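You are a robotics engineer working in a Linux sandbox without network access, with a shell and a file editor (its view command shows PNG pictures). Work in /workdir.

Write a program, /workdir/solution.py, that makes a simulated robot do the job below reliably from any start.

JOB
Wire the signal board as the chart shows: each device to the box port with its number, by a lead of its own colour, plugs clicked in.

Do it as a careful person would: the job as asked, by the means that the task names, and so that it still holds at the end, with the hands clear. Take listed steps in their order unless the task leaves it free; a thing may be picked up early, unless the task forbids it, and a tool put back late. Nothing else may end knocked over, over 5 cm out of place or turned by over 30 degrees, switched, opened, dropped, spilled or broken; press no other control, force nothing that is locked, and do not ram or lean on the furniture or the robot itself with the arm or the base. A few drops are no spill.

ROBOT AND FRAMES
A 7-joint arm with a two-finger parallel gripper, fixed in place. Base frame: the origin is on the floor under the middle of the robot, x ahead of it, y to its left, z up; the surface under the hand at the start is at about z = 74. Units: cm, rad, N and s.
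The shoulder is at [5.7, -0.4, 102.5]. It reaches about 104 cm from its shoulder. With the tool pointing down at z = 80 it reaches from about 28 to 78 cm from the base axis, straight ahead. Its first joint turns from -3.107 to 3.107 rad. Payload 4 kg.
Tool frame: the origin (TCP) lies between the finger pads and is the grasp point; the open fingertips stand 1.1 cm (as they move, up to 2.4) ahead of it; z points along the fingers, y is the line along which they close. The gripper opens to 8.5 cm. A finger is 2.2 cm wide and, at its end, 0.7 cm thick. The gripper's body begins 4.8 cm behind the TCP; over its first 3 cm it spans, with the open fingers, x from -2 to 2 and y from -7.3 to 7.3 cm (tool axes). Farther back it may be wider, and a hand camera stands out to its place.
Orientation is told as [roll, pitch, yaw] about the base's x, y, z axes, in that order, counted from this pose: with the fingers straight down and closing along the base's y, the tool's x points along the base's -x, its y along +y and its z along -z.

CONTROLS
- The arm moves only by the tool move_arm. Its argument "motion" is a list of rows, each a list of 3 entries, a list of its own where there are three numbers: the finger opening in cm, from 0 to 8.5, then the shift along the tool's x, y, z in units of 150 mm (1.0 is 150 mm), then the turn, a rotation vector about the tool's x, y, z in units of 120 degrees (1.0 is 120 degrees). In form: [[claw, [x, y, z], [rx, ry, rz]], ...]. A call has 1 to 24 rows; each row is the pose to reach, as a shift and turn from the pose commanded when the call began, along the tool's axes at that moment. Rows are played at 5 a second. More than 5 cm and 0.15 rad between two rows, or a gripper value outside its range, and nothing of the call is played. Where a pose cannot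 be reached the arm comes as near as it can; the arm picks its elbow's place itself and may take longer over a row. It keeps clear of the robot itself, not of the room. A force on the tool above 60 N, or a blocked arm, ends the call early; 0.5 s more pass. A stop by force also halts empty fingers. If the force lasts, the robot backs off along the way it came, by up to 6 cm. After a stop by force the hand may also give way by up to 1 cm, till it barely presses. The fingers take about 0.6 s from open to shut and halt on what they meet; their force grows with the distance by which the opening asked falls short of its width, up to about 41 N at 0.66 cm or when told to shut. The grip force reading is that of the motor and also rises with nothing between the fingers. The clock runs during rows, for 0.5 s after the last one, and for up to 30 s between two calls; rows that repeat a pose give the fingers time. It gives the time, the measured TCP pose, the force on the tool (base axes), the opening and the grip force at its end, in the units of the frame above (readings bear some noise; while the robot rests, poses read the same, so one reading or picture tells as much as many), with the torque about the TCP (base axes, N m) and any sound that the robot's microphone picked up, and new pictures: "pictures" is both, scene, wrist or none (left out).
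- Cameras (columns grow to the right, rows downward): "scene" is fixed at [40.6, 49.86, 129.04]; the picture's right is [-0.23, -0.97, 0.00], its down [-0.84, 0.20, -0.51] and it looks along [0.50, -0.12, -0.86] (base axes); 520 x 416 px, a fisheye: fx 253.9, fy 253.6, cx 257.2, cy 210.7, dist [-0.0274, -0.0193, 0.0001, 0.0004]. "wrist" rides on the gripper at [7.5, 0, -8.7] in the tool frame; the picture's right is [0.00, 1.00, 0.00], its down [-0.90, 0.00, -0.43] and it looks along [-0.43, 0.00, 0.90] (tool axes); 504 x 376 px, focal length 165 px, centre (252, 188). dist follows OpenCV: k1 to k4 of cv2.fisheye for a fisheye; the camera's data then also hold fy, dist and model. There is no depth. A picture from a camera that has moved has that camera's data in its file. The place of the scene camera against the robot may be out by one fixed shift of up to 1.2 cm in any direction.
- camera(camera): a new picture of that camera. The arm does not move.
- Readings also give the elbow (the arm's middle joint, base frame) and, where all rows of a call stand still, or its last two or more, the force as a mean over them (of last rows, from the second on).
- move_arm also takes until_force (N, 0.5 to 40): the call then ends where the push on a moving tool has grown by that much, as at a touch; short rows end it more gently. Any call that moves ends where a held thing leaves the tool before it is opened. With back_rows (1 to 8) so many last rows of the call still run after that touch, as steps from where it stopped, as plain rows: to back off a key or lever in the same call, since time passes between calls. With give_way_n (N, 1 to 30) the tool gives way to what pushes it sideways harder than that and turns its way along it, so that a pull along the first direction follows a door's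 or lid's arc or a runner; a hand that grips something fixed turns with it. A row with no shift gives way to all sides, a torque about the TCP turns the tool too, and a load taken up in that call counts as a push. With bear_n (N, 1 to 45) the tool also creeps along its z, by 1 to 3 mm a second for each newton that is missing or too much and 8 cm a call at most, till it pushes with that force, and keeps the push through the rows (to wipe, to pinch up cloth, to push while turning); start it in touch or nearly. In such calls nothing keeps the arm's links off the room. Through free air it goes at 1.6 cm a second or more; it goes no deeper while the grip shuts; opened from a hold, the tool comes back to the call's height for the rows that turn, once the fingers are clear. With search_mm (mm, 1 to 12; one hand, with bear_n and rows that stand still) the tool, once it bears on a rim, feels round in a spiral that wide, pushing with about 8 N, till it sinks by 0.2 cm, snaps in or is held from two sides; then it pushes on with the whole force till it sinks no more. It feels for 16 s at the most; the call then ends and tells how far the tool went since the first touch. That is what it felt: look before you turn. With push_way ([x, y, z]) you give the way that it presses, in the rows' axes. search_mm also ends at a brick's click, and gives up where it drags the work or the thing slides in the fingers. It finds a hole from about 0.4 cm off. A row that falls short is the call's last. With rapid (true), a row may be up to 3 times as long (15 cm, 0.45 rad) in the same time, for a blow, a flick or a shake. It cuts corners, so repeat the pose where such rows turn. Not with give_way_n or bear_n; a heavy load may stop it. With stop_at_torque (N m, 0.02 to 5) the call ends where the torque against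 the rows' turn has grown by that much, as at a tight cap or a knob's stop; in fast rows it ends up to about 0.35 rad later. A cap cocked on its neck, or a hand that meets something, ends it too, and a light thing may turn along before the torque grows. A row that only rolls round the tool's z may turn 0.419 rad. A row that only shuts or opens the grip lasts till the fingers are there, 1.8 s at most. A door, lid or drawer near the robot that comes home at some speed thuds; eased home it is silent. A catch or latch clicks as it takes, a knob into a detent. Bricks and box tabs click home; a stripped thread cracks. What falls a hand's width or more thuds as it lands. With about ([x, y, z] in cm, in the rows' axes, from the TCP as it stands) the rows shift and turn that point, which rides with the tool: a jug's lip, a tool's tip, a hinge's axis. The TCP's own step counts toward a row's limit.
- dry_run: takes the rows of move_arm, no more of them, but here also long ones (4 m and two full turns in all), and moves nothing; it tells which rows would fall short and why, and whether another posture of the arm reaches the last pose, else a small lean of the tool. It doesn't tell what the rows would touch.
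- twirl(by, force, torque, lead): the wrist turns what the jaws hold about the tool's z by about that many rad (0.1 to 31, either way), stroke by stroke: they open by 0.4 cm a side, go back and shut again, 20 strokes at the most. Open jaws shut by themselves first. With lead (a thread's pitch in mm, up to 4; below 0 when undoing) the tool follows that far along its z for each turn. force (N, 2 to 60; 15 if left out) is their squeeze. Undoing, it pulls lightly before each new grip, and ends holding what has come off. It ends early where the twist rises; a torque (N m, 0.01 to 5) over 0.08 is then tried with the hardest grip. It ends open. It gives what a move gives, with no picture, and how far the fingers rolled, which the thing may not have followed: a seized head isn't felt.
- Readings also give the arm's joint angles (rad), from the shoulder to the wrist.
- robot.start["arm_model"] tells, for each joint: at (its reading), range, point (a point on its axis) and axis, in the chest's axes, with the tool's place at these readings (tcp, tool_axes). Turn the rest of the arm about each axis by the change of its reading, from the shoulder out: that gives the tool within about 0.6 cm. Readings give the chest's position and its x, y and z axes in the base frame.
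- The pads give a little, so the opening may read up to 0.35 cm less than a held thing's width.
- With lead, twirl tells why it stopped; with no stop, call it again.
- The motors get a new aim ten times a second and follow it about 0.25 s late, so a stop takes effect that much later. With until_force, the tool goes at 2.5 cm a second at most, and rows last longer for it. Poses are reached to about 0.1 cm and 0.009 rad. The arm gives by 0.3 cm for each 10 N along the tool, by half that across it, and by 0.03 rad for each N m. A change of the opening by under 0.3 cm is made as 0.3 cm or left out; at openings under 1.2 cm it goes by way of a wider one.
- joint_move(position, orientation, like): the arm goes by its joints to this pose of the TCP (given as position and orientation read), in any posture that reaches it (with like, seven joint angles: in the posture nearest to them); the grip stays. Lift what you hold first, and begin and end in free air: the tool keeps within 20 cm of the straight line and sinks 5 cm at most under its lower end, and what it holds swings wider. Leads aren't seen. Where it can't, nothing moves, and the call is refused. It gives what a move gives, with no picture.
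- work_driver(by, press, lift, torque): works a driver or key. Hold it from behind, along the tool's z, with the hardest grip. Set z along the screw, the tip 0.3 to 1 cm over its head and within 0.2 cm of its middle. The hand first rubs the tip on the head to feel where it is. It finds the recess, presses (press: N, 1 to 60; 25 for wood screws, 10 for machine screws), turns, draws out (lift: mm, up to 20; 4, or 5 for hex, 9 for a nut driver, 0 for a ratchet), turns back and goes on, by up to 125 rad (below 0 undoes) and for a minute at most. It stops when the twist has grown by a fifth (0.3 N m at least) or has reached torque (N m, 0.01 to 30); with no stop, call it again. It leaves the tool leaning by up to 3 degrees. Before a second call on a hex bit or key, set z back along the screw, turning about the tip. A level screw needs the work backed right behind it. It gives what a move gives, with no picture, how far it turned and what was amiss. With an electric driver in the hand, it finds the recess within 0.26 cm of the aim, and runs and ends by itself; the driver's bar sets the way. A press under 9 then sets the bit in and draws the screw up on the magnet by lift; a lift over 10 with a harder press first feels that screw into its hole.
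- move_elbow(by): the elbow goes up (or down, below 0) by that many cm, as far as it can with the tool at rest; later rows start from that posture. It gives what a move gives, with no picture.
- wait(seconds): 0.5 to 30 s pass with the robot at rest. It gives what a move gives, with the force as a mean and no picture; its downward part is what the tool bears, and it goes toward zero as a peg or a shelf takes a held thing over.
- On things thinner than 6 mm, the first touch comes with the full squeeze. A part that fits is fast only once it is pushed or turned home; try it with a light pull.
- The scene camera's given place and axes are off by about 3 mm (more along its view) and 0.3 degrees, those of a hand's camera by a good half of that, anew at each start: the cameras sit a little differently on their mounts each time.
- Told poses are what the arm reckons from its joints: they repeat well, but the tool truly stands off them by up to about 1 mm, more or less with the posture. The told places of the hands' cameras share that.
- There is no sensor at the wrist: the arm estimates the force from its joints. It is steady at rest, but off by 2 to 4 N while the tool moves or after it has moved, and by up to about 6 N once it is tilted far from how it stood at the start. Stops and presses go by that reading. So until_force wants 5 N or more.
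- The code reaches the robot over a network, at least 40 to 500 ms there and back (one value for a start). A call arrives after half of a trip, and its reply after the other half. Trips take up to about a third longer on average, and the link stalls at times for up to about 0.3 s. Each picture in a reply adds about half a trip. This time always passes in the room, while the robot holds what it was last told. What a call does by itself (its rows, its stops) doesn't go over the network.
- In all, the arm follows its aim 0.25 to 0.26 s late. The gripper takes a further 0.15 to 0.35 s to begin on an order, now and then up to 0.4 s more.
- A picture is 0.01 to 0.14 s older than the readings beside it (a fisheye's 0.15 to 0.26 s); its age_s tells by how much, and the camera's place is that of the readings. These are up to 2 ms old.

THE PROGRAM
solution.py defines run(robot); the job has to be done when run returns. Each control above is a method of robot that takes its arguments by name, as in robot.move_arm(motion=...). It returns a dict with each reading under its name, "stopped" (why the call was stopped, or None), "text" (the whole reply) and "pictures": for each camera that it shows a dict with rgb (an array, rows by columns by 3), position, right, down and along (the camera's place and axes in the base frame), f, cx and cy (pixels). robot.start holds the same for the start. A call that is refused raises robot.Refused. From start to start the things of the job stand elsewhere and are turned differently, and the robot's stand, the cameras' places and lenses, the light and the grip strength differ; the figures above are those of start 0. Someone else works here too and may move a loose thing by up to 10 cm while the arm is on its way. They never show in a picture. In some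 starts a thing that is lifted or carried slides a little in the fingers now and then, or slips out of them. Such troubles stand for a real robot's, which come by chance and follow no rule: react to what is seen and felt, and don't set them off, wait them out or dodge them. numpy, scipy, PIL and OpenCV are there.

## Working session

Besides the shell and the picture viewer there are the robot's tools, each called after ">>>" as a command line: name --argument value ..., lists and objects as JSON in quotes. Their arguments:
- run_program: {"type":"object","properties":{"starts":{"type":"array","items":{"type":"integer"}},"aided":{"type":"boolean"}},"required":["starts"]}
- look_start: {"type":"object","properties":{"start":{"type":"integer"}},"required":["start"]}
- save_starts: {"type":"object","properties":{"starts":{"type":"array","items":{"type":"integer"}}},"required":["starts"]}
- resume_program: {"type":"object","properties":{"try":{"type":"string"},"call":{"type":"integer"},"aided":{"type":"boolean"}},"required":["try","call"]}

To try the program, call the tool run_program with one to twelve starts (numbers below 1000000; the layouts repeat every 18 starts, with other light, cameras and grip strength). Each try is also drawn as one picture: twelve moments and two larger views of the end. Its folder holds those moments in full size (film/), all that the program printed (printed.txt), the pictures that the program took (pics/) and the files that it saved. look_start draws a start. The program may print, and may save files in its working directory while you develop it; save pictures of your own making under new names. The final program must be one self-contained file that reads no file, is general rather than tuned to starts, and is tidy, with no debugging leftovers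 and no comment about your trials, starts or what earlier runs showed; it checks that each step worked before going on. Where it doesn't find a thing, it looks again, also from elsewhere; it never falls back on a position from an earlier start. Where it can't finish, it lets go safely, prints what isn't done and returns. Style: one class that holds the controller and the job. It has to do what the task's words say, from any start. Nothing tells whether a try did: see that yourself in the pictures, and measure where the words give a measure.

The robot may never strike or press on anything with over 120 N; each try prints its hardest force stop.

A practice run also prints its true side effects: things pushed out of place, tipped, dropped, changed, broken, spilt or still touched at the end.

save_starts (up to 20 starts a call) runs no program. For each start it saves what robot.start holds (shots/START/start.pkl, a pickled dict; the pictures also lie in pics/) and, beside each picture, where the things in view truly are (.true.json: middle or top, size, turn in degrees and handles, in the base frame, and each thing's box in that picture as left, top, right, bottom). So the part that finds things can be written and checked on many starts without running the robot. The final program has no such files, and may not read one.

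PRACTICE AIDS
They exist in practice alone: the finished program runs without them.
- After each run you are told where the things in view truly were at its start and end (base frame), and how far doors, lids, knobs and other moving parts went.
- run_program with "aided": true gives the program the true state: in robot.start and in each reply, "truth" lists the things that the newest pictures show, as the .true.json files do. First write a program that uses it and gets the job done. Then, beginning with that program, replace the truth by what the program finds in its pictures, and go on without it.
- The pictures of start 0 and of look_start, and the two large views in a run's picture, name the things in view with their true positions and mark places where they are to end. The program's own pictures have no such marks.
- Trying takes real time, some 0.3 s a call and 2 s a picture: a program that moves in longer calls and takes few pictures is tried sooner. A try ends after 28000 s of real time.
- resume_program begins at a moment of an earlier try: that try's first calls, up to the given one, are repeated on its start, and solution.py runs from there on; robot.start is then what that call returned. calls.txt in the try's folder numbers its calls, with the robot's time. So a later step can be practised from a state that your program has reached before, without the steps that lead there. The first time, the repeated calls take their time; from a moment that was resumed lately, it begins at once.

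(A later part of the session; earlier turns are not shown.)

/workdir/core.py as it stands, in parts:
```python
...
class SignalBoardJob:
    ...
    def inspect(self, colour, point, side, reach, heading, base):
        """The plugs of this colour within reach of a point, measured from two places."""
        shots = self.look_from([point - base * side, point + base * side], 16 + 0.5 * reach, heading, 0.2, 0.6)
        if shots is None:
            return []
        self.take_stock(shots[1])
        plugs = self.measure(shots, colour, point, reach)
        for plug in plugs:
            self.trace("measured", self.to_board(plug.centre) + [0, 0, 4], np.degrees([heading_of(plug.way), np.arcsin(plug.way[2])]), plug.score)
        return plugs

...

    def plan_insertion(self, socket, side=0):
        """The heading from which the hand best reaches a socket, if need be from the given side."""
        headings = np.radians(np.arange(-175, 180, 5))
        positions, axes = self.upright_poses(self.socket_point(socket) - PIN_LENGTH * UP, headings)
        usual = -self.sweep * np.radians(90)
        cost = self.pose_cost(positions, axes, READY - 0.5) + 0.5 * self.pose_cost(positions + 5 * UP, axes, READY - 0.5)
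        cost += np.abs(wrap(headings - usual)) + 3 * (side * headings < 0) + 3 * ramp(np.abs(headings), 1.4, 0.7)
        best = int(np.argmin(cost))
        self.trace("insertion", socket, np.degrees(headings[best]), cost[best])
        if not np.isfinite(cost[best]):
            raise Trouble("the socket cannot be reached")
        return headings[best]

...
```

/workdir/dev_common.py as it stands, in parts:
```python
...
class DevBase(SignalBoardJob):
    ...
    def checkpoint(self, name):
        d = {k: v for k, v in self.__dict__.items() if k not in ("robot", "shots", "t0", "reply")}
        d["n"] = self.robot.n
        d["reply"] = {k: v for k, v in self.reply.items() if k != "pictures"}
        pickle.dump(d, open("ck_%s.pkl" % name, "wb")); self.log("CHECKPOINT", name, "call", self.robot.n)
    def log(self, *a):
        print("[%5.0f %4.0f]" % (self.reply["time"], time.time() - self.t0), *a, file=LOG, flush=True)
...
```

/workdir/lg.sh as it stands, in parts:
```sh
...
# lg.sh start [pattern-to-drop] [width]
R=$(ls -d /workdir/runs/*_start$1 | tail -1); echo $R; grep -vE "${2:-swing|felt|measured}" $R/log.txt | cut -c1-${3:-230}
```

>>> run_program --starts '[0,2,4,5,7,8]' --aided true

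```text
start 0: the program ran to its end; ended at 518 s after 249 calls; force stops 0; side effects: none; picture: runs/032_start0/film.png
truly, at the start (base frame, cm): yellow lead middle [69.1, 34.3, 74.3]; yellow plug middle [68.3, 24.2, 74.8], turned 111.0 degrees; yellow plug middle [71.7, 24.6, 74.8], turned 153.0 degrees; blue lead middle [43.0, 41.1, 74.3]; blue plug middle [38.2, 32.3, 74.8], turned 28.0 degrees; blue plug middle [41.4, 31.2, 74.8], turned 133.0 degrees; yellow lead middle [71.3, 43.4, 74.5]; yellow plug middle [70.0, 33.3, 74.8], turned -7.0 degrees; yellow plug middle [73.7, 33.5, 74.8], turned 5.0 degrees; blue lead middle [49.6, 42.2, 74.3]; blue plug middle [48.5, 32.2, 74.8], turned 50.0 degrees; blue plug middle [51.8, 32.4, 74.8], turned 155.0 degrees; red lead middle [40.3, 2.4, 74.3]; red plug middle [37.0, 12.0, 74.8], turned -144.0 degrees; red plug middle [40.4, 12.5, 74.8], turned -17.0 degrees; blue lead middle [70.0, -22.1, 74.3]
truly, at the end (base frame, cm): yellow lead middle [69.1, 34.3, 74.3]; yellow plug middle [68.3, 24.2, 74.8], turned 111.0 degrees; yellow plug middle [71.7, 24.6, 74.8], turned 153.0 degrees; blue lead middle [56.9, 19.4, 82.2]; blue plug middle [60.3, 23.8, 79.6], turned -116.0 degrees; blue plug middle [51.1, 19.5, 79.6], turned -90.0 degrees; yellow lead middle [71.3, 43.4, 74.5]; yellow plug middle [70.0, 33.3, 74.8], turned -7.0 degrees; yellow plug middle [73.7, 33.5, 74.8], turned 5.0 degrees; blue lead middle [54.5, 13.7, 85.0]; blue plug middle [51.2, 11.1, 79.6], turned -90.0 degrees; blue plug middle [60.3, 19.5, 79.6], turned 29.0 degrees; red lead middle [40.3, 2.4, 74.3]; red plug middle [37.0, 12.0, 74.8], turned -144.0 degrees; red plug middle [40.4, 12.5, 74.8], turned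 -17.0 degrees; blue lead middle [70.0, -22.1, 74.3]

start 2: the program ran to its end; ended at 615 s after 284 calls; force stops 0; side effects: none; picture: runs/032_start2/film.png
truly, at the start (base frame, cm): yellow lead middle [62.5, 38.3, 74.3]; yellow plug middle [60.3, 28.5, 74.8], turned 107.0 degrees; yellow plug middle [63.7, 28.3, 74.8], turned 156.0 degrees; blue lead middle [40.4, 38.8, 74.3]; blue plug middle [40.6, 28.8, 74.8], turned 57.0 degrees; blue plug middle [43.9, 29.4, 74.8], turned 162.0 degrees; yellow lead middle [67.5, 42.0, 74.3]; yellow plug middle [67.8, 31.9, 74.8], turned 121.0 degrees; yellow plug middle [71.1, 32.5, 74.8], turned 170.0 degrees; blue lead middle [55.6, 36.5, 74.3]; blue plug middle [53.3, 26.7, 74.8], turned 43.0 degrees; blue plug middle [56.7, 26.5, 74.8], turned 148.0 degrees; red lead middle [37.2, -5.5, 74.3]; red plug middle [36.9, 4.7, 74.8], turned -161.0 degrees; red plug middle [40.2, 4.2, 74.8], turned -34.0 degrees; blue lead middle [62.0, -34.6, 74.3]
truly, at the end (base frame, cm): yellow lead middle [62.5, 38.3, 74.3]; blue lead middle [53.9, 16.0, 79.2]; blue plug middle [50.6, 17.0, 78.8], turned 95.0 degrees; blue plug middle [60.3, 18.8, 79.6], turned -29.0 degrees; yellow lead middle [67.5, 42.0, 74.3]; yellow plug middle [67.8, 31.9, 74.8], turned 121.0 degrees; blue lead middle [54.8, 9.2, 83.7]; blue plug middle [51.2, 6.2, 79.6], turned -92.0 degrees; blue plug middle [60.3, 14.6, 79.6], turned 32.0 degrees; red lead middle [37.2, -5.5, 74.3]; red plug middle [36.9, 4.7, 74.8], turned -161.0 degrees; red plug middle [40.2, 4.2, 74.8], turned -34.0 degrees; blue lead middle [62.0, -34.6, 74.3]; blue plug middle [60.3, -24.6, 74.8], turned -80.0 degrees; blue plug middle [63.7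, -24.6, 74.8], turned -48.0 degrees; yellow lead middle [55.4, -33.1, 74.3]

start 4: the program ran to its end; ended at 409 s after 208 calls; force stops 0; side effects: none; picture: runs/032_start4/film.png
truly, at the start (base frame, cm): yellow lead middle [57.0, 43.5, 74.3]; yellow plug middle [55.3, 33.5, 74.8], turned 100.0 degrees; yellow plug middle [58.7, 33.5, 74.8], turned 161.0 degrees; blue lead middle [34.0, 33.6, 74.3]; blue plug middle [31.5, 23.8, 74.8], turned 42.0 degrees; blue plug middle [34.9, 23.6, 74.8], turned 147.0 degrees; yellow lead middle [69.9, 31.9, 74.3]; yellow plug middle [65.4, 22.8, 74.8], turned 93.0 degrees; yellow plug middle [68.7, 21.8, 74.8], turned 143.0 degrees; blue lead middle [49.9, 42.5, 74.3]; blue plug middle [48.5, 32.5, 74.8], turned 48.0 degrees; blue plug middle [51.9, 32.6, 74.8], turned 153.0 degrees; red lead middle [35.4, 5.5, 74.3]; red plug middle [34.0, 15.6, 74.8], turned -155.0 degrees; red plug middle [37.4, 15.4, 74.8], turned -29.0 degrees; blue lead middle [62.4, -22.6, 74.3]
truly, at the end (base frame, cm): yellow lead middle [57.0, 43.5, 74.3]; yellow plug middle [55.3, 33.5, 74.8], turned 100.0 degrees; blue lead middle [47.4, 26.4, 81.2]; blue plug middle [46.2, 19.6, 79.6], turned -93.0 degrees; blue plug middle [38.4, 25.3, 75.0], turned -84.0 degrees; yellow lead middle [69.9, 31.9, 74.3]; blue lead middle [49.9, 42.5, 74.3]; blue plug middle [48.5, 32.5, 74.8], turned 48.0 degrees; blue plug middle [51.9, 32.6, 74.8], turned 153.0 degrees; red lead middle [35.4, 5.5, 74.3]; red plug middle [34.0, 15.6, 74.8], turned -155.0 degrees; red plug middle [37.4, 15.4, 74.8], turned -29.0 degrees; blue lead middle [62.4, -22.6, 74.3]; yellow lead middle [52.3, -27.5, 74.3]; yellow plug middle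 [51.4, -17.5, 74.8], turned -41.0 degrees; yellow plug middle [54.8, -17.8, 74.8], turned -39.0 degrees

start 5: the program ran to its end; ended at 246 s after 121 calls; force stops 0; side effects: none; picture: runs/032_start5/film.png
truly, at the start (base frame, cm): yellow lead middle [76.0, 39.7, 74.3]; yellow plug middle [76.4, 29.6, 74.8], turned 119.0 degrees; yellow plug middle [79.7, 30.3, 74.8], turned 163.0 degrees; blue lead middle [55.4, 44.6, 74.3]; blue plug middle [48.9, 36.9, 74.8], turned 16.0 degrees; blue plug middle [51.8, 35.2, 74.8], turned 121.0 degrees; yellow lead middle [72.7, 47.6, 74.5]; yellow plug middle [73.2, 37.5, 74.8], turned -168.0 degrees; yellow plug middle [76.6, 38.2, 74.8], turned -160.0 degrees; blue lead middle [62.6, 50.9, 74.3]; blue plug middle [64.1, 41.0, 74.8], turned 65.0 degrees; blue plug middle [67.3, 42.0, 74.8], turned 170.0 degrees; red lead middle [52.5, 7.0, 74.3]; red plug middle [48.9, 16.4, 74.8], turned -130.0 degrees; red plug middle [52.2, 17.1, 74.8], turned -14.0 degrees; blue lead middle [72.5, -23.0, 74.3]
truly, at the end (base frame, cm): yellow lead middle [76.0, 39.7, 74.3]; yellow plug middle [76.4, 29.6, 74.8], turned 119.0 degrees; yellow plug middle [79.7, 30.3, 74.8], turned 163.0 degrees; blue lead middle [59.2, 30.8, 79.7]; blue plug middle [61.2, 24.6, 79.6], turned -10.0 degrees; blue plug middle [49.8, 25.6, 74.8], turned -64.0 degrees; yellow lead middle [72.7, 47.6, 74.5]; yellow plug middle [73.2, 37.5, 74.8], turned -168.0 degrees; yellow plug middle [76.6, 38.2, 74.8], turned -160.0 degrees; blue lead middle [62.6, 50.9, 74.3]; blue plug middle [64.1, 41.0, 74.8], turned 65.0 degrees; blue plug middle [67.3, 42.0, 74.8], turned 170.0 degrees; red lead middle [52.4, 6.9, 74.3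]; red plug middle [48.6, 16.4, 74.8], turned -103.0 degrees; red plug middle [52.2, 17.1, 74.8], turned -27.0 degrees; blue lead middle [72.5, -23.0, 74.3]

start 7: the program ran to its end; ended at 475 s after 237 calls; force stops 0; side effects: none; picture: runs/032_start7/film.png
truly, at the start (base frame, cm): yellow lead middle [72.0, 33.5, 74.3]; yellow plug middle [70.3, 23.5, 74.8], turned 100.0 degrees; yellow plug middle [73.7, 23.5, 74.8], turned 161.0 degrees; blue lead middle [53.8, 34.4, 74.3]; blue plug middle [55.5, 24.5, 74.8], turned 66.0 degrees; blue plug middle [58.7, 25.7, 74.8], turned 171.0 degrees; yellow lead middle [82.5, 28.8, 74.3]; yellow plug middle [79.6, 19.1, 74.8], turned 103.0 degrees; yellow plug middle [83.0, 18.7, 74.8], turned 153.0 degrees; blue lead middle [64.4, 33.8, 74.3]; blue plug middle [63.4, 23.8, 74.8], turned 50.0 degrees; blue plug middle [66.8, 24.1, 74.8], turned 156.0 degrees; red lead middle [51.1, -3.6, 74.3]; red plug middle [49.1, 6.3, 74.8], turned -151.0 degrees; red plug middle [52.5, 6.4, 74.8], turned -25.0 degrees; blue lead middle [79.5, -30.3, 74.8]
truly, at the end (base frame, cm): yellow lead middle [72.0, 33.6, 74.3]; yellow plug middle [70.7, 23.7, 74.8], turned 6.0 degrees; yellow plug middle [73.7, 23.5, 74.8], turned 45.0 degrees; blue lead middle [65.5, 12.4, 84.1]; blue plug middle [61.2, 9.6, 79.8], turned -86.0 degrees; blue plug middle [70.3, 13.9, 79.6], turned -29.0 degrees; yellow lead middle [82.5, 28.8, 74.3]; yellow plug middle [79.6, 19.1, 74.8], turned 103.0 degrees; yellow plug middle [83.0, 18.7, 74.8], turned 153.0 degrees; blue lead middle [50.7, 34.4, 74.4]; blue plug middle [58.0, 27.8, 74.8], turned -131.0 degrees; blue plug middle [55.2, 26.1, 74.9], turned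 -46.0 degrees; red lead middle [51.1, -3.6, 74.3]; red plug middle [49.1, 6.3, 74.8], turned -151.0 degrees; red plug middle [52.5, 6.4, 74.8], turned -25.0 degrees; blue lead middle [79.5, -30.3, 74.8]

start 8: the program ran to its end; ended at 389 s after 260 calls; force stops 0; side effects: none; picture: runs/032_start8/film.png
truly, at the start (base frame, cm): yellow lead middle [71.2, 29.1, 74.3]; yellow plug middle [72.3, 21.4, 74.8], turned 18.0 degrees; yellow plug middle [75.5, 20.3, 74.8], turned 150.0 degrees; blue lead middle [47.0, 37.1, 74.3]; blue plug middle [48.4, 27.1, 74.8], turned 64.0 degrees; blue plug middle [51.6, 28.2, 74.8], turned 170.0 degrees; yellow lead middle [74.3, 41.0, 74.3]; yellow plug middle [72.3, 31.1, 74.8], turned 15.0 degrees; blue lead middle [60.8, 42.5, 74.3]; blue plug middle [57.5, 33.1, 74.8], turned 37.0 degrees; blue plug middle [60.8, 32.5, 74.8], turned 142.0 degrees; red lead middle [43.3, -2.8, 74.3]; red plug middle [43.7, 7.3, 74.8], turned -151.0 degrees; red plug middle [47.0, 6.6, 74.8], turned -50.0 degrees; blue lead middle [67.8, -33.2, 74.3]; blue plug middle [65.4, -23.4, 74.8], turned -84.0 degrees
truly, at the end (base frame, cm): yellow lead middle [71.2, 29.1, 74.3]; yellow plug middle [72.3, 21.4, 74.8], turned 18.0 degrees; yellow plug middle [75.5, 20.3, 74.8], turned 150.0 degrees; blue lead middle [47.2, 11.0, 76.8]; blue plug middle [59.1, 11.0, 76.9], turned -34.0 degrees; blue plug middle [36.5, 21.2, 72.3], turned 169.0 degrees; yellow lead middle [74.3, 41.0, 74.3]; yellow plug middle [72.3, 31.1, 74.8], turned 15.0 degrees; yellow plug middle [75.6, 30.9, 74.8], turned 153.0 degrees; blue plug middle [57.5, 33.1, 74.8], turned 37.0 degrees; blue plug middle [60.8, 32.5, 74.8],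 turned 142.0 degrees; red lead middle [43.3, -2.8, 74.3]; red plug middle [43.7, 7.3, 74.8], turned -151.0 degrees; red plug middle [47.0, 6.6, 74.8], turned -51.0 degrees; blue lead middle [67.8, -33.2, 74.3]; blue plug middle [65.4, -23.4, 74.8], turned -84.0 degrees
```

```bash
cd /workdir; cat > sm.py <<'EOF'
import sys,glob,re
# compact summary of logs: sm.py run-number [starts]
for d in sorted(glob.glob('/workdir/runs/%s_start*'%sys.argv[1]),key=lambda d:int(d.split('start')[1])):
    st=d.split('start')[1]
    if len(sys.argv)>2 and st not in sys.argv[2:]: continue
    out=[]
    for l in open(d+'/log.txt'):
        m=re.match(r'\[ *(\d+) +\d+\] (.*)',l)
        if not m:
            if l.strip(): out.append('\n   '+l.strip()[:150])
            continue
        t,b=m.groups(); k=b.split()[0]; sh=b.split('#')[-1] if '#' in b else ''
        if k=='CHECKPOINT': out.append('\n %s@%s/%ss'%(b.split()[1],b.split()[3],t))
        elif k=='chosen': out.append('pick'+('' if 'True' in b else '(crude)'))
        elif k=='PECKS':
            s=re.match(r"PECKS \('(.)\w+', (\d)\) (\S+) \[(.*?)\]",b); out.append('%s%s:%d'%(s[1],s[2],len(s[4].split(',')))+('' if abs(float(s[3]))<0.25 else '(s%s)'%s[3]))
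        elif k=='PUSH': out[-1]+='/%d%s'%(b.count('/'),'' if 'True' in b else ' NOCLICK')
        elif k=='FREE':
            n=[float(x) for x in re.findall(r'-?\d+\.?\d*',b.split('|')[0].split('#')[0])]
            if 'None' in b: out.append('B:none#%s'%sh+' '+b.split('|')[-1].split('via')[0].strip()*('|' in b))
            else: out.append('B(%.1f %.0f h%d p%d)%s'%(n[2],n[3],n[5],n[6],'' if 'True' in b else 'crude'))
        elif k=='TROUBLE': out.append('!%s#%s'%(b[8:].split(' #')[0].replace('the ','')[-42:],sh))
        elif k=='set': out.append('set')
        elif k in('swing','measured','insertion','closing','hanging','grip','pecks','survey'): pass
        elif k=='elbow': out.append('e')
        else: out.append(b[:110])
    print('== start',st,' '.join(out))
EOF
python3 sm.py 032
```

```text
== start 0 
 w0@26/54s pick e e !plug is out of reach#11 d1:1/2 B(-9.6 22 h-168 p-24) p0:2/8 
 w1@90/192s pick d3:1/2 B(-6.9 13 h-177 p-39) p1:1/3 
 w2@142/303s pick d0:1/2 B(-2.3 21 h-166 p-22) !fingers did not close on plug alone#33 B(-3.4 21 h166 p0)crude set B(-6.7 23 h163 p0)crude set B(-3.7 22 h165 p0)crude set B(-6.3 23 h161 p0)crude set STOPPED
== start 2 
 w0@26/58s pick d1:2/8 B(-1.3 20 h169 p-22) !fingers did not close on plug alone#17 B(-4.4 21 h159 p-15) p0:2(s0.43)/3 
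 w1@102/224s pick d3:1/2 B(-6.7 11 h-171 p-41) p1:1/3 
 w2@154/345s pick d0:1/2 B(2.5 21 h-151 p-33) !fingers did not close on plug alone#37 B(-5.9 21 h170 p0)crude set B(-7.6 20 h176 p0)crude set B(-7.4 22 h172 p0)crude set e B(-7.2 21 h172 p0)crude set STOPPED
== start 4 
 w0@26/60s pick d1:1/2 B:none#29 B( -5.0   6.4  2.0 h-172 p-30) d1:1/3 B:none#47 B( -6.2   6.1  1.3 h-177 p-20) d1:1/2 B(-3.6 21 h173 p-23) !fingers did not close on plug alone#53 B(-6.8 19 h-178 p-14)crude set B(-7.2 18 h-174 p-11)crude set STOPPED
== start 5 e 
 w0@27/58s pick(crude) set d1:1/3 B(-8.0 20 h-169 p-23) !fingers did not close on plug alone#15 B(-10.9 19 h-175 p0)crude set B(-10.5 14 h-150 p0)crude set B(-11.5 19 h178 p0)crude set STOPPED
== start 7 
 w0@26/59s pick e d1:1/3 B(-2.5 20 h163 p-25) !fingers did not close on plug alone#19 B(-5.2 21 h166 p-24) p0:1(s0.74)/2 NOCLICK !plug did not click in#23 B(7.7 23 h126 p0)crude !fingers met something beside plug#41 B(4.5 20 h18 p-27) p0:1/3 
 w1@173/352s pick !fingers met something beside plug#51 set !fingers met something beside plug#55 !fingers met something beside plug#57 !fingers met something beside plug#59 !fingers met something beside plug#61 STOPPED
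== start 8 
 w0@26/53s pick d1:1/2 B:none#29 B(-20.0   9.4 -5.0 h 159 p-70) !fingers did not close on plug alone#29 B:none#47 unseen bend -1.0 #47 !fingers did not close on plug alone#47 B:none#65 unseen bend -1.0 #65 !fingers did not close on plug alone#65 B:none#83 unseen bend -1.0 #83 !fingers did not close on plug alone#83 B:none#101 unseen bend -1.0 #101 !fingers did not close on plug alone#101 STOPPED
```

```bash
cd /workdir; ls; wc -l src/*; cat src/00_head.py src/10_kin.py src/20_motion.py
```

```text
__pycache__
build.sh
core.py
d_a.py
d_b.py
d_c.py
d_g.py
d_l.py
d_p.py
d_survey.py
d_t.py
d_x.py
dev_common.py
e1.py
e2.py
e3.py
ed.py
geo.py
hv.py
lg.sh
lib.py
mk.sh
off.py
pics
runs
sc.py
sheet.py
shots
shots.py
sm.py
solution.py
src
start0
t_cal.py
t_ins.py
t_plug.py
v
view.py
  182 src/00_head.py
  169 src/10_kin.py
  168 src/20_motion.py
   59 src/30_pictures.py
  165 src/40_board.py
  200 src/50_plugs.py
  174 src/60_grasp.py
  177 src/70_insert.py
  188 src/80_job.py
 1482 total
"""Wires the signal board: each device to the box port with its number.

Lengths are in cm, angles in rad, forces in N.  The board's frame has its origin
in the socket of the middle device, u towards the box, v to the left and w up.
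"""
from types import SimpleNamespace as Record

import cv2
import numpy as np
from scipy.optimize import least_squares, linear_sum_assignment
from scipy.spatial.transform import Rotation

UP = np.array([0.0, 0.0, 1.0])
DOWN_AXES = np.diag([1.0, -1.0, -1.0])      # fingers down, camera on the far side
TOLD_AXES = np.diag([-1.0, 1.0, -1.0])      # the pose that orientations are told from

# The board, in its own frame.
SLOTS = 9
PITCH = 4.2
BOARD_HEIGHT = 4.0
PORT_U = 9.1
PORT_LABEL_U = 5.9
DEVICE_LABEL_U = -2.8
LABEL_SIZE = 2.7
DEVICE_SPAN = (-4.35, 1.6, 1.6)             # from u, to u, half width
BOX_SPAN = (4.25, 10.85, 19.0)
PLATE_SPAN = (-5.9, 11.2, 20.3)

# The chart, which leans back on its stand.
CHART_SIZE = (42.0, 29.7)
CHART_LEAN = np.radians(30)
CHART_TILES = (3.85, 9.5, 19.6)             # from, to along its slope, half width

# A plug along its axis, from the middle of its coloured barrel.
PLUG_RADIUS = 0.8
TIP = 3.1
PIN_LENGTH = 1.0
TAIL = -2.25
BARREL = ((-1.15, 0.8), (1.15, 0.8))        # both rims of each part: place, radius
BOOT = ((TAIL, 0.3), (-1.15, 0.55))
NUT = ((1.15, 0.78), (2.1, 0.78))
PIN = ((2.1, 0.41), (TIP, 0.41))
CABLE_LENGTH = 30.0
COLOURS = ("yellow", "blue", "red")

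# The hand, in the tool frame.
FINGER_END = 2.4
FINGER_HALF_WIDTH = 1.1
BITE = 0.62                                 # how far the fingers reach below a lying plug's axis
GRIP_PLACE = -0.1                           # where along the plug the pads pinch it
USUAL_HOLD = Record(centre=np.array([-0.4, 0.0, 1.85]), way=np.array([np.sin(0.7), 0.0, np.cos(0.7)]))
PADS = 32
READY = 2.9                                 # opening that fits between the plugs of a pair


class Trouble(Exception):
    """A step did not work out; the message says which."""


def unit(v):
    v = np.asarray(v, float)
    return v / np.maximum(np.linalg.norm(v, axis=-1, keepdims=True), 1e-9)


def length(v):
    return np.linalg.norm(v, axis=-1)


def wrap(angle):
    return (angle + np.pi) % (2 * np.pi) - np.pi


def level(heading):
    """The level unit vector with this heading."""
    return np.stack([np.cos(heading), np.sin(heading), np.zeros_like(heading)], -1)


def heading_of(v):
    return np.arctan2(v[..., 1], v[..., 0])


def grid(*choices):
    """All combinations of the choices, one array for each."""
    return [a.ravel() for a in np.meshgrid(*choices, indexing="ij")]


def ramp(x, low, high):
    return np.clip((x - low) / (high - low), 0.0, 1.0)


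def turn(vector):
    return Rotation.from_rotvec(vector).as_matrix()


def turn_between(start, end):
    """The rotation vector, in base axes, that takes one set of axes to another."""
    return Rotation.from_matrix(end @ np.swapaxes(start, -1, -2)).as_rotvec()


def attitude(angles):
    """Tool axes from [heading of the camera's side, lean of the fingers towards it, roll]."""
    angles = np.asarray(angles, float) * [1, -1, 1]
    flat = Rotation.from_euler("ZYX", angles.reshape(-1, 3)).as_matrix() @ DOWN_AXES
    return flat.reshape(angles.shape[:-1] + (3, 3))


def angles_of(axes):
    return Rotation.from_matrix(axes @ DOWN_AXES).as_euler("ZYX") * [1, -1, 1]


def axes_from(z, x):
    """Tool axes with this z, and x as near to the given one as it can be."""
    z = unit(z)
    x = unit(x - z * np.dot(x, z))
    return np.column_stack([x, np.cross(z, x), z])


def segment_distance(points, a, b):
    share = np.clip((points - a) @ (b - a) / max(np.dot(b - a, b - a), 1e-9), 0, 1)
    return length(points - a - share[..., None] * (b - a))


def box_distance(points, low, high):
    out = np.maximum(np.asarray(low) - points, points - np.asarray(high))
    return length(np.maximum(out, 0)) + np.minimum(out.max(-1), 0)


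def sample(image, pixels):
    """Interpolated values of an image at an array of (column, row) positions."""
    flat = np.asarray(pixels, np.float32).reshape(-1, 2)
    count = len(flat)
    flat = np.concatenate([flat, np.zeros((-count % 1024, 2), np.float32)]).reshape(-1, 1024, 2)
    values = cv2.remap(image, flat, None, cv2.INTER_LINEAR, borderMode=cv2.BORDER_CONSTANT)
    return values.reshape((-1,) + image.shape[2:])[:count].reshape(pixels.shape[:-1] + image.shape[2:])


def correlate(image, pattern, floor):
    """Normalised correlation that stays near zero where the image varies by less than the floor."""
    pattern = (pattern - pattern.mean()) / (pattern.std() * pattern.size)
    window = np.full(pattern.shape, 1 / pattern.size, np.float32)
    mean, square = (cv2.matchTemplate(i, window, cv2.TM_CCORR) for i in (image, image * image))
    spread = np.sqrt(np.maximum(square - mean * mean, 0) + floor ** 2)
    return cv2.matchTemplate(image, pattern.astype(np.float32), cv2.TM_CCORR) / spread


def peak(score):
    """Row and column of the highest value, to a fraction (None at the border), and that value."""
    row, column = np.unravel_index(np.argmax(score), score.shape)
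    top = score[row, column]
    if not (0 < row < score.shape[0] - 1 and 0 < column < score.shape[1] - 1):
        return None, top
    before = np.array([score[row - 1, column], score[row, column - 1]])
    after = np.array([score[row + 1, column], score[row, column + 1]])
    return np.array([row, column]) + (after - before) / (2 * (2 * top - before - after) + 1e-9), top


class SignalBoardJob:
    """The arm's controller and the wiring job."""

    def __init__(self, robot):
        self.robot = robot
        self.board = None
        self.chart = None
        self.table = 74.0
        self.edge = -np.inf
        self.white = np.ones(3, np.float32)
        self.wires = []
        self.sweep = 1
        self.seated = set()
        self.loose = []
        self.stale = []
        self.misses = []
        self.held = None
        self.ground = self.clutter = None
        self.clicked = False
        self.idle = 0.0
        self.note(robot.start)
        self.aim = (self.position, self.axes)
        self.opening = min(8.5, robot.start["grip_width"])
        self.read_arm_model(robot.start)
        self.read_camera_mount(robot.start["pictures"]["wrist"])

    # ------------------------------------------------------------ kinematics

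    def read_arm_model(self, start):
        model = start["arm_model"]
        chest, origin = np.array(start["chest axes"]).T, np.array(start["chest position"])
        axis = unit(model["axis"]) @ chest.T
        cross = np.array([np.cross(np.eye(3), a) for a in axis])
        low, high = np.array(model["range"]).T
        self.arm = Record(
            zero=np.array(model["at"]), low=low, high=high, axis=axis,
            cross=cross, cross2=cross @ cross,
            point=np.array(model["point"]) @ chest.T + origin,
            tcp=chest @ model["tcp"] + origin, axes=chest @ np.array(model["tool_axes"]).T)

    def forward(self, joints):
        """TCP, tool axes, joint points and joint axes for each row of joint angles."""
        arm, count = self.arm, len(joints)
        change = joints - arm.zero
        steps = (np.eye(3) + np.sin(change)[..., None, None] * arm.cross
                 + (1 - np.cos(change))[..., None, None] * arm.cross2)
        rotation, shift = np.tile(np.eye(3), (count, 1, 1)), np.zeros((count, 3))
        points, axes = np.zeros((count, 7, 3)), np.zeros((count, 7, 3))
        for i in range(7):
            points[:, i] = rotation @ arm.point[i] + shift
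            axes[:, i] = rotation @ arm.axis[i]
            rotation = rotation @ steps[:, i]
            shift = points[:, i] - rotation @ arm.point[i]
        return rotation @ arm.tcp + shift, rotation @ arm.axes, points, axes

    def approach_joints(self, joints, positions, axes, rounds, margin=0.02, relax=0.0):
        """Least-motion steps towards the poses, as the arm makes them; gives joints and misses."""
        low, high = self.arm.low + margin, self.arm.high - margin
        for done in range(rounds + 1):
            tcp, tool, points, joint_axes = self.forward(joints)
            error = np.hstack([(positions - tcp) / 30, turn_between(tool, axes)])
            miss = length(error)
            if done == rounds:
                return joints, miss
            error *= np.minimum(1, 0.4 / np.maximum(miss, 1e-9))[:, None]
            swing = np.cross(joint_axes, tcp[:, None] - points) / 30
            jacobian = np.concatenate([swing, joint_axes], 2).transpose(0, 2, 1)
            wish = np.zeros_like(joints)
            if done < rounds - 4:
                wish[:, 2] = -relax * joints[:, 2]
            free = np.ones_like(joints)
            for _ in range(2):
                usable = jacobian * free[:, None]
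                rest = error - (usable @ wish[..., None])[..., 0]
                gram = usable @ usable.transpose(0, 2, 1) + 1e-3 * np.eye(6)
                step = wish * free + (usable.transpose(0, 2, 1) @ np.linalg.solve(gram, rest[..., None]))[..., 0]
                blocked = ((joints + step < low) | (joints + step > high)) & (free > 0)
                if not blocked.any():
                    break
                free[blocked] = 0
            joints = np.clip(joints + step, low, high)

    def postures(self, positions, axes):
        """Elbow-up joint angles for each pose, and how awkward they are (inf: out of reach)."""
        away = positions - self.arm.point[0]
        azimuth = np.arctan2(away[:, 1], away[:, 0])
        seeds = np.tile([0.0, 0.7, 0.0, 1.3, 0.0, 1.1, 0.0], (len(positions), 1))
        seeds[:, 0] = azimuth
        seeds[:, 6] = np.clip(wrap(angles_of(axes)[:, 0] - azimuth), -2.6, 2.6)
        joints, miss = self.approach_joints(seeds, positions, axes, 26, margin=0.1, relax=0.3)
        return joints, np.where(miss < 0.003, self.awkwardness(joints), np.inf)

    def awkwardness(self, joints):
        """Grows near joint limits, with a straight wrist or elbow, and with the elbow aside."""
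        room = np.minimum(joints - self.arm.low, self.arm.high - joints)
        return (ramp(room, 0.4, 0.0).sum(-1) + 2 * ramp(np.abs(joints[..., 5]), 0.45, 0.1)
                + 1.5 * ramp(joints[..., 3], 0.55, 0.15) + 0.5 * joints[..., 2] ** 2)

    def follow(self, joints, positions, axes):
        """Joint angles along paths (path, step, ...) and whether the arm can keep to each."""
        joints = np.array(np.broadcast_to(joints, (len(positions), 7)))
        track, sound = [], np.ones(len(positions), bool)
        for step in range(positions.shape[1]):
            after, miss = self.approach_joints(joints, positions[:, step], axes[:, step], 3)
            sound &= (miss < 0.006) & (np.abs(after - joints).max(1) < 0.9)
            track.append(after)
            joints = after
        return np.stack(track, 1), sound

    # ------------------------------------------------------------- clearance

    @staticmethod
    def hand_balls(opening):
        """Balls (x, y, z, radius) that fill the hand; the first PADS of them are the finger pads."""
        half, pads, rest = opening / 2, [], []
        end = FINGER_END - 1.3 * (opening / 8.5) ** 3
        for side in (-1, 1):
            for x in (-0.8, 0.0, 0.8):
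                for z, radius in ((0.33, 0.35), (1.1, 0.42), (2.0, 0.46), (3.0, 0.5)):
                    pads.append((x * (1.1 - radius) / 0.8, side * (half + radius), end - z, radius))
            pads += [(x, side * (half + y), end, 0) for x in (-FINGER_HALF_WIDTH, FINGER_HALF_WIDTH) for y in (0, 0.6)]
            knuckle = 5.3 + 0.17 * half
            for x in (-0.6, 0.6):
                rest.append((x, side * (half + 0.7), end - 4.5, 0.8))
                for share in (0.0, 0.33, 0.67, 1.0):
                    y = half + 2.3 + share * (knuckle - half - 2.3)
                    rest.append((x, side * y, end - 5.1 - 4.4 * share, 0.85))
            rest += [(x, side * (0.5 * half + 0.8), z, 0.8) for x in (-1.1, 1.1) for z in (-4.0, -5.8)]
            rest += [(0, side * 2.4, -8.8, 2.1), (0, side * 0.8, -7.0, 2.0)]
            rest += [(-4.6, side * 0.8, z, 1.35) for z in (-10.1, -12.0)]
            rest += [(6.9, side * y, -16.0, 1.8) for y in (1.0, 3.0)]
        rest += [(0, 0, z, 3.9) for z in (-13.0, -16.5, -20.0, -24.0)]
        rest += [(0, 0, -30.0, 5.2), (8.7, 0, -10.5, 1.95), (5.5, 0, -12.2, 1.0)]
        return np.array(pads + rest)

    def hand_at(self, positions, axes, opening, with_plug=True):
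        balls = self.hand_balls(opening)
        if self.held is not None and with_plug:
            balls = np.vstack([balls] + [[*(self.held.centre + s * self.held.way), 0.5] for s in (1.5, TIP - 0.5)])
        return positions[..., None, :] + balls[:, :3] @ np.swapaxes(axes, -1, -2), balls[:, 3]

    def to_board(self, points):
        return (points - self.board.origin) @ self.board.axes

    def from_board(self, points):
        return self.board.origin + np.asarray(points, float) @ self.board.axes.T

    def fixture_gap(self, points):
        """Distance to the board, the plugs in it, the chart and the benches next door."""
        if self.board is None:
            return points[..., 2] - self.table - 10
        local = self.to_board(points)
        gap = np.maximum(64 - np.abs(local[..., 1]), local[..., 2] - 12)
        row = (DEVICE_SPAN[0], DEVICE_SPAN[1], PITCH * (SLOTS - 1) / 2 + DEVICE_SPAN[2])
        fittings = (DEVICE_SPAN[0] - 1.4, DEVICE_SPAN[0], row[2])
        for (near, far, half), top in ((row, 0), (BOX_SPAN, 0), (fittings, -0.7), (PLATE_SPAN, -3.4)):
            gap = np.minimum(gap, box_distance(local, (near, -half, -9), (far, half, top)))
        for socket in self.seated:
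            u, v, _ = self.socket_local(socket)
            aside = np.hypot(local[..., 0] - u, local[..., 1] - v)
            for top, radius in ((2.6, PLUG_RADIUS), (3.9, 0.5)):
                gap = np.minimum(gap, np.hypot(aside, np.maximum(local[..., 2] - top, 0)) - radius)
        if self.chart is not None:
            on_chart = (points - self.chart.origin) @ self.chart.axes
            gap = np.minimum(gap, box_distance(on_chart, self.chart.low, self.chart.high))
        return gap

    def arm_gap(self, joints):
        """Least distance of the forearm from the table and the fixtures."""
        points = self.forward(joints.reshape(-1, 7))[2]
        shares = np.linspace(0, 1, 4)[:, None]
        forearm = points[:, None, 3] * (1 - shares) + points[:, None, 5] * shares
        gap = np.minimum(self.fixture_gap(forearm), forearm[..., 2] - self.table - 4)
        return (gap.min(1) - 5.5).reshape(joints.shape[:-1])

    def tangle(self, points, radii):
        """How deep balls reach into the space that the plugged leads take up."""
        depth = np.zeros(points.shape[:-1])
        for centre, reach in self.arches():
            depth = np.maximum(depth, radii + reach - length(points - centre))
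        return depth

    def arches(self):
        """Balls along the likely course of each plugged lead."""
        balls = []
        for wire in self.wires:
            if wire.device in self.seated:
                start = self.socket_point(wire.device)
                span = (self.socket_point(wire.port) - start) * (wire.port in self.seated)
                height = 0.85 * np.sqrt(CABLE_LENGTH ** 2 - span @ span) / 2 if span.any() else 3.0
                for angle in np.linspace(0.15, np.pi - 0.15, 13):
                    rise = np.sin(angle)
                    balls.append((start + span * (1 - np.cos(angle)) / 2 + (3.5 + height * rise) * UP, 0.6 + 1.6 * rise))
        return balls

    # ---------------------------------------------------------------- motion

    def note(self, reply):
        self.reply = reply
        self.clicked |= "snap" in str(reply.get("heard"))
        self.position = np.array(reply["position"], float)
        self.axes = Rotation.from_euler("xyz", reply["orientation"]).as_matrix() @ TOLD_AXES
        self.joints = np.array(reply["joint angles"], float)

    def play(self, poses, opening=None, **options):
        """Plays poses as rows; False where the arm was stopped or fell short."""
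        if opening is not None:
            self.opening = opening
        for first in range(0, len(poses), 24):
            position, axes = self.aim
            chunk = poses[first:first + 24]
            rows = [[float(self.opening), (axes.T @ (p - position) / 15).tolist(),
                     (axes.T @ turn_between(axes, a) / np.radians(120)).tolist()] for p, a in chunk]
            try:
                self.note(self.robot.move_arm(motion=rows, **options))
            except self.robot.Refused as refusal:
                raise Trouble("a move was refused: %s" % refusal) from None
            if self.reply["stopped"] or "out of reach" in self.reply["text"]:
                self.aim = (self.position, self.axes)
                return False
            self.aim = chunk[-1]
        return True

    def line(self, position, axes=None, step=3.0, start=None):
        """Poses along a straight line from the commanded pose."""
        from_position, from_axes = self.aim if start is None else start
        vector = np.zeros(3) if axes is None else turn_between(from_axes, axes)
        count = int(max(1, np.ceil(length(position - from_position) / step), np.ceil(length(vector) / 0.13)))
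        return [(from_position + (position - from_position) * k / count, turn(vector * k / count) @ from_axes)
                for k in range(1, count + 1)]

    def glide(self, position, axes=None, step=3.0, rest=0, **options):
        poses = self.line(position, axes, step)
        return self.play(poses + poses[-1:] * rest, **options)

    def grip(self, opening):
        self.play([self.aim] * 3, opening=opening)
        return self.reply["grip_width"]

    def station(self, position, axes):
        """A pose as [x, y, z, heading, lean, roll], its heading unwound as the last joint needs it."""
        angles = angles_of(axes)
        away = position - self.arm.point[0]
        azimuth = np.arctan2(away[1], away[0])
        angles[0] = azimuth + wrap(angles[0] - azimuth)
        return np.concatenate([position, angles])

    def here(self):
        station = self.station(*self.aim)
        azimuth = np.arctan2(station[1] - self.arm.point[0, 1], station[0] - self.arm.point[0, 0])
        station[3] += 2 * np.pi * np.round((azimuth + self.joints[6] - station[3]) / (2 * np.pi))
        return station

    @staticmethod
    def spread(stations, count=None, step=4.5):
        """Evenly timed stations along a chain of them, at the speed that rows allow."""
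        stations = np.array(stations)
        legs = np.diff(stations, axis=0)
        rows = np.maximum(length(legs[:, :3]) / step, (length(legs[:, 3:5]) + np.abs(legs[:, 5])) / 0.14) + 1e-6
        if count is None:
            rows = np.ceil(rows - 1e-3) + 1e-6
            count = max(1, int(rows.sum()))
        clock = np.concatenate([[0], np.cumsum(rows)])
        times = np.linspace(0, clock[-1], count + 1)[1:]
        return np.column_stack([np.interp(times, clock, column) for column in stations.T]), clock[-1]

    def rate_routes(self, chains, joints, count=28):
        """Cost of each chain of stations (inf: not possible) and the joint angles at its end."""
        spread = [self.spread(chain, count) for chain in chains]
        stations = np.array([s for s, _ in spread])
        axes = attitude(stations[..., 3:])
        track, sound = self.follow(joints, stations[..., :3], axes)
        cost = np.full(len(chains), np.inf)
        if sound.any():
            points, radii = self.hand_at(stations[sound, :, :3], axes[sound], min(self.opening, READY))
            gap = (np.minimum(self.fixture_gap(points), points[..., 2] - self.table - 0.5) - radii).min(2)
            allowed = np.minimum(1.5, np.minimum(gap[:, :1], gap[:, -1:]) - 0.3)
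            clear = (gap > np.maximum(allowed, 0)).all(1) & (self.arm_gap(track[sound]) > 1).all(1)
            rows = np.array([r for _, r in spread])[sound]
            brush = self.tangle(points, radii).max(2).mean(1) * rows
            awkward = self.awkwardness(track[sound])
            cost[sound] = np.where(clear, rows + 3 * brush + 4 * awkward.max(1) + 6 * awkward[:, -1], np.inf)
        return cost, track[:, -1]

    def raised(self, station, height, pull, upright):
        """The station at that height, drawn towards the robot and stood more upright."""
        out = station.copy()
        out[2] = max(station[2], self.table + height)
        out[:2] -= pull * unit(station[:2] - self.arm.point[0, :2])
        out[4:] *= 1 - upright
        return out

    def routes(self, start, goal):
        """Chains of stations that lead from start to goal, directly or over the top."""
        chains = [[start, goal]]
        for height in (12, 20, 28):
            for pull in (0, 10, 20):
                for upright in (0, 1):
                    ends = [self.raised(s, height, pull * ramp(length(s[:2]), 40, 60), upright) for s in (start, goal)]
                    chains.append([start, ends[0], ends[1], goal])
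                    chains.append([start, (ends[0] + ends[1]) / 2, goal])
        return chains

    def play_stations(self, chain, rest=0, step=3.5):
        """Plays a chain of stations; with a plug in hand, smoothed so that its lead does not swing."""
        if self.held is None:
            parts = [self.spread(chain)[0]]
        else:
            stations = np.vstack([chain[0], self.spread(chain, step=step)[0]])
            cuts = np.linspace(0, len(stations) - 1, int(np.ceil((len(stations) - 1) / 19)) + 1).astype(int)
            parts = [sum(stations[np.clip(np.arange(a + 1, b + 5) - lag, a, b)] for lag in range(5)) / 5
                     for a, b in zip(cuts, cuts[1:])]
        parts[-1] = np.vstack([parts[-1]] + [parts[-1][-1:]] * rest)
        return all(self.play(list(zip(part[:, :3], attitude(part[:, 3:])))) for part in parts)

    def swing(self, position, axes, joints):
        """A joint move in free air to a pose in the given posture."""
        orientation = Rotation.from_matrix(axes @ TOLD_AXES).as_euler("xyz")
        try:
            self.note(self.robot.joint_move(position=position.tolist(), orientation=orientation.tolist(),
                                            like=joints.tolist()))
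        except self.robot.Refused:
            return False
        self.aim = (self.position, self.axes)
        return not self.reply["stopped"]

    def raise_elbow(self):
        try:
            self.note(self.robot.move_elbow(by=30))
        except self.robot.Refused:
            return
        self.aim = (self.position, self.axes)

    def take_route(self, plan, rest=1, step=3.5):
        """Plays the best of the chains that plan(here) offers; False if none is possible."""
        for attempt in range(2):
            chains, extra = plan(self.here())
            cost, ends = self.rate_routes(chains, self.joints)
            best = int(np.argmin(cost + extra))
            drifted = attempt == 0 and abs(self.joints[2]) > 0.5 and abs(ends[best, 2]) > 0.8
            if np.isfinite(cost[best]) and not drifted:
                if self.play_stations(chains[best], rest, step):
                    self.aim = (self.position, self.axes)
                    return True
                if self.reply["stopped"]:
                    raise Trouble("the hand was stopped on its way: " + self.reply["stopped"])
            self.raise_elbow()
        return False

    def travel(self, position, axes, rest=1):
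        """Moves the hand through free air to a pose; False if there is no way."""
        return self.take_route(lambda here: (self.routes(here, self.station(position, axes)), 0), rest)

    def take_ready_posture(self):
        """Brings the arm, from any posture, to the elbow-up one with the camera on the far side."""
        for position in (np.array([42.0, 0.5 * self.position[1], self.table + 32]), self.position + 4 * UP):
            for heading in (0.0, np.sign(self.joints[6]) * 1.5):
                axes = attitude([heading, 0.2, 0])
                joints, awkward = self.postures(position[None], axes[None])
                if np.isfinite(awkward[0]) and self.swing(position, axes, joints[0]):
                    return
        self.raise_elbow()
```

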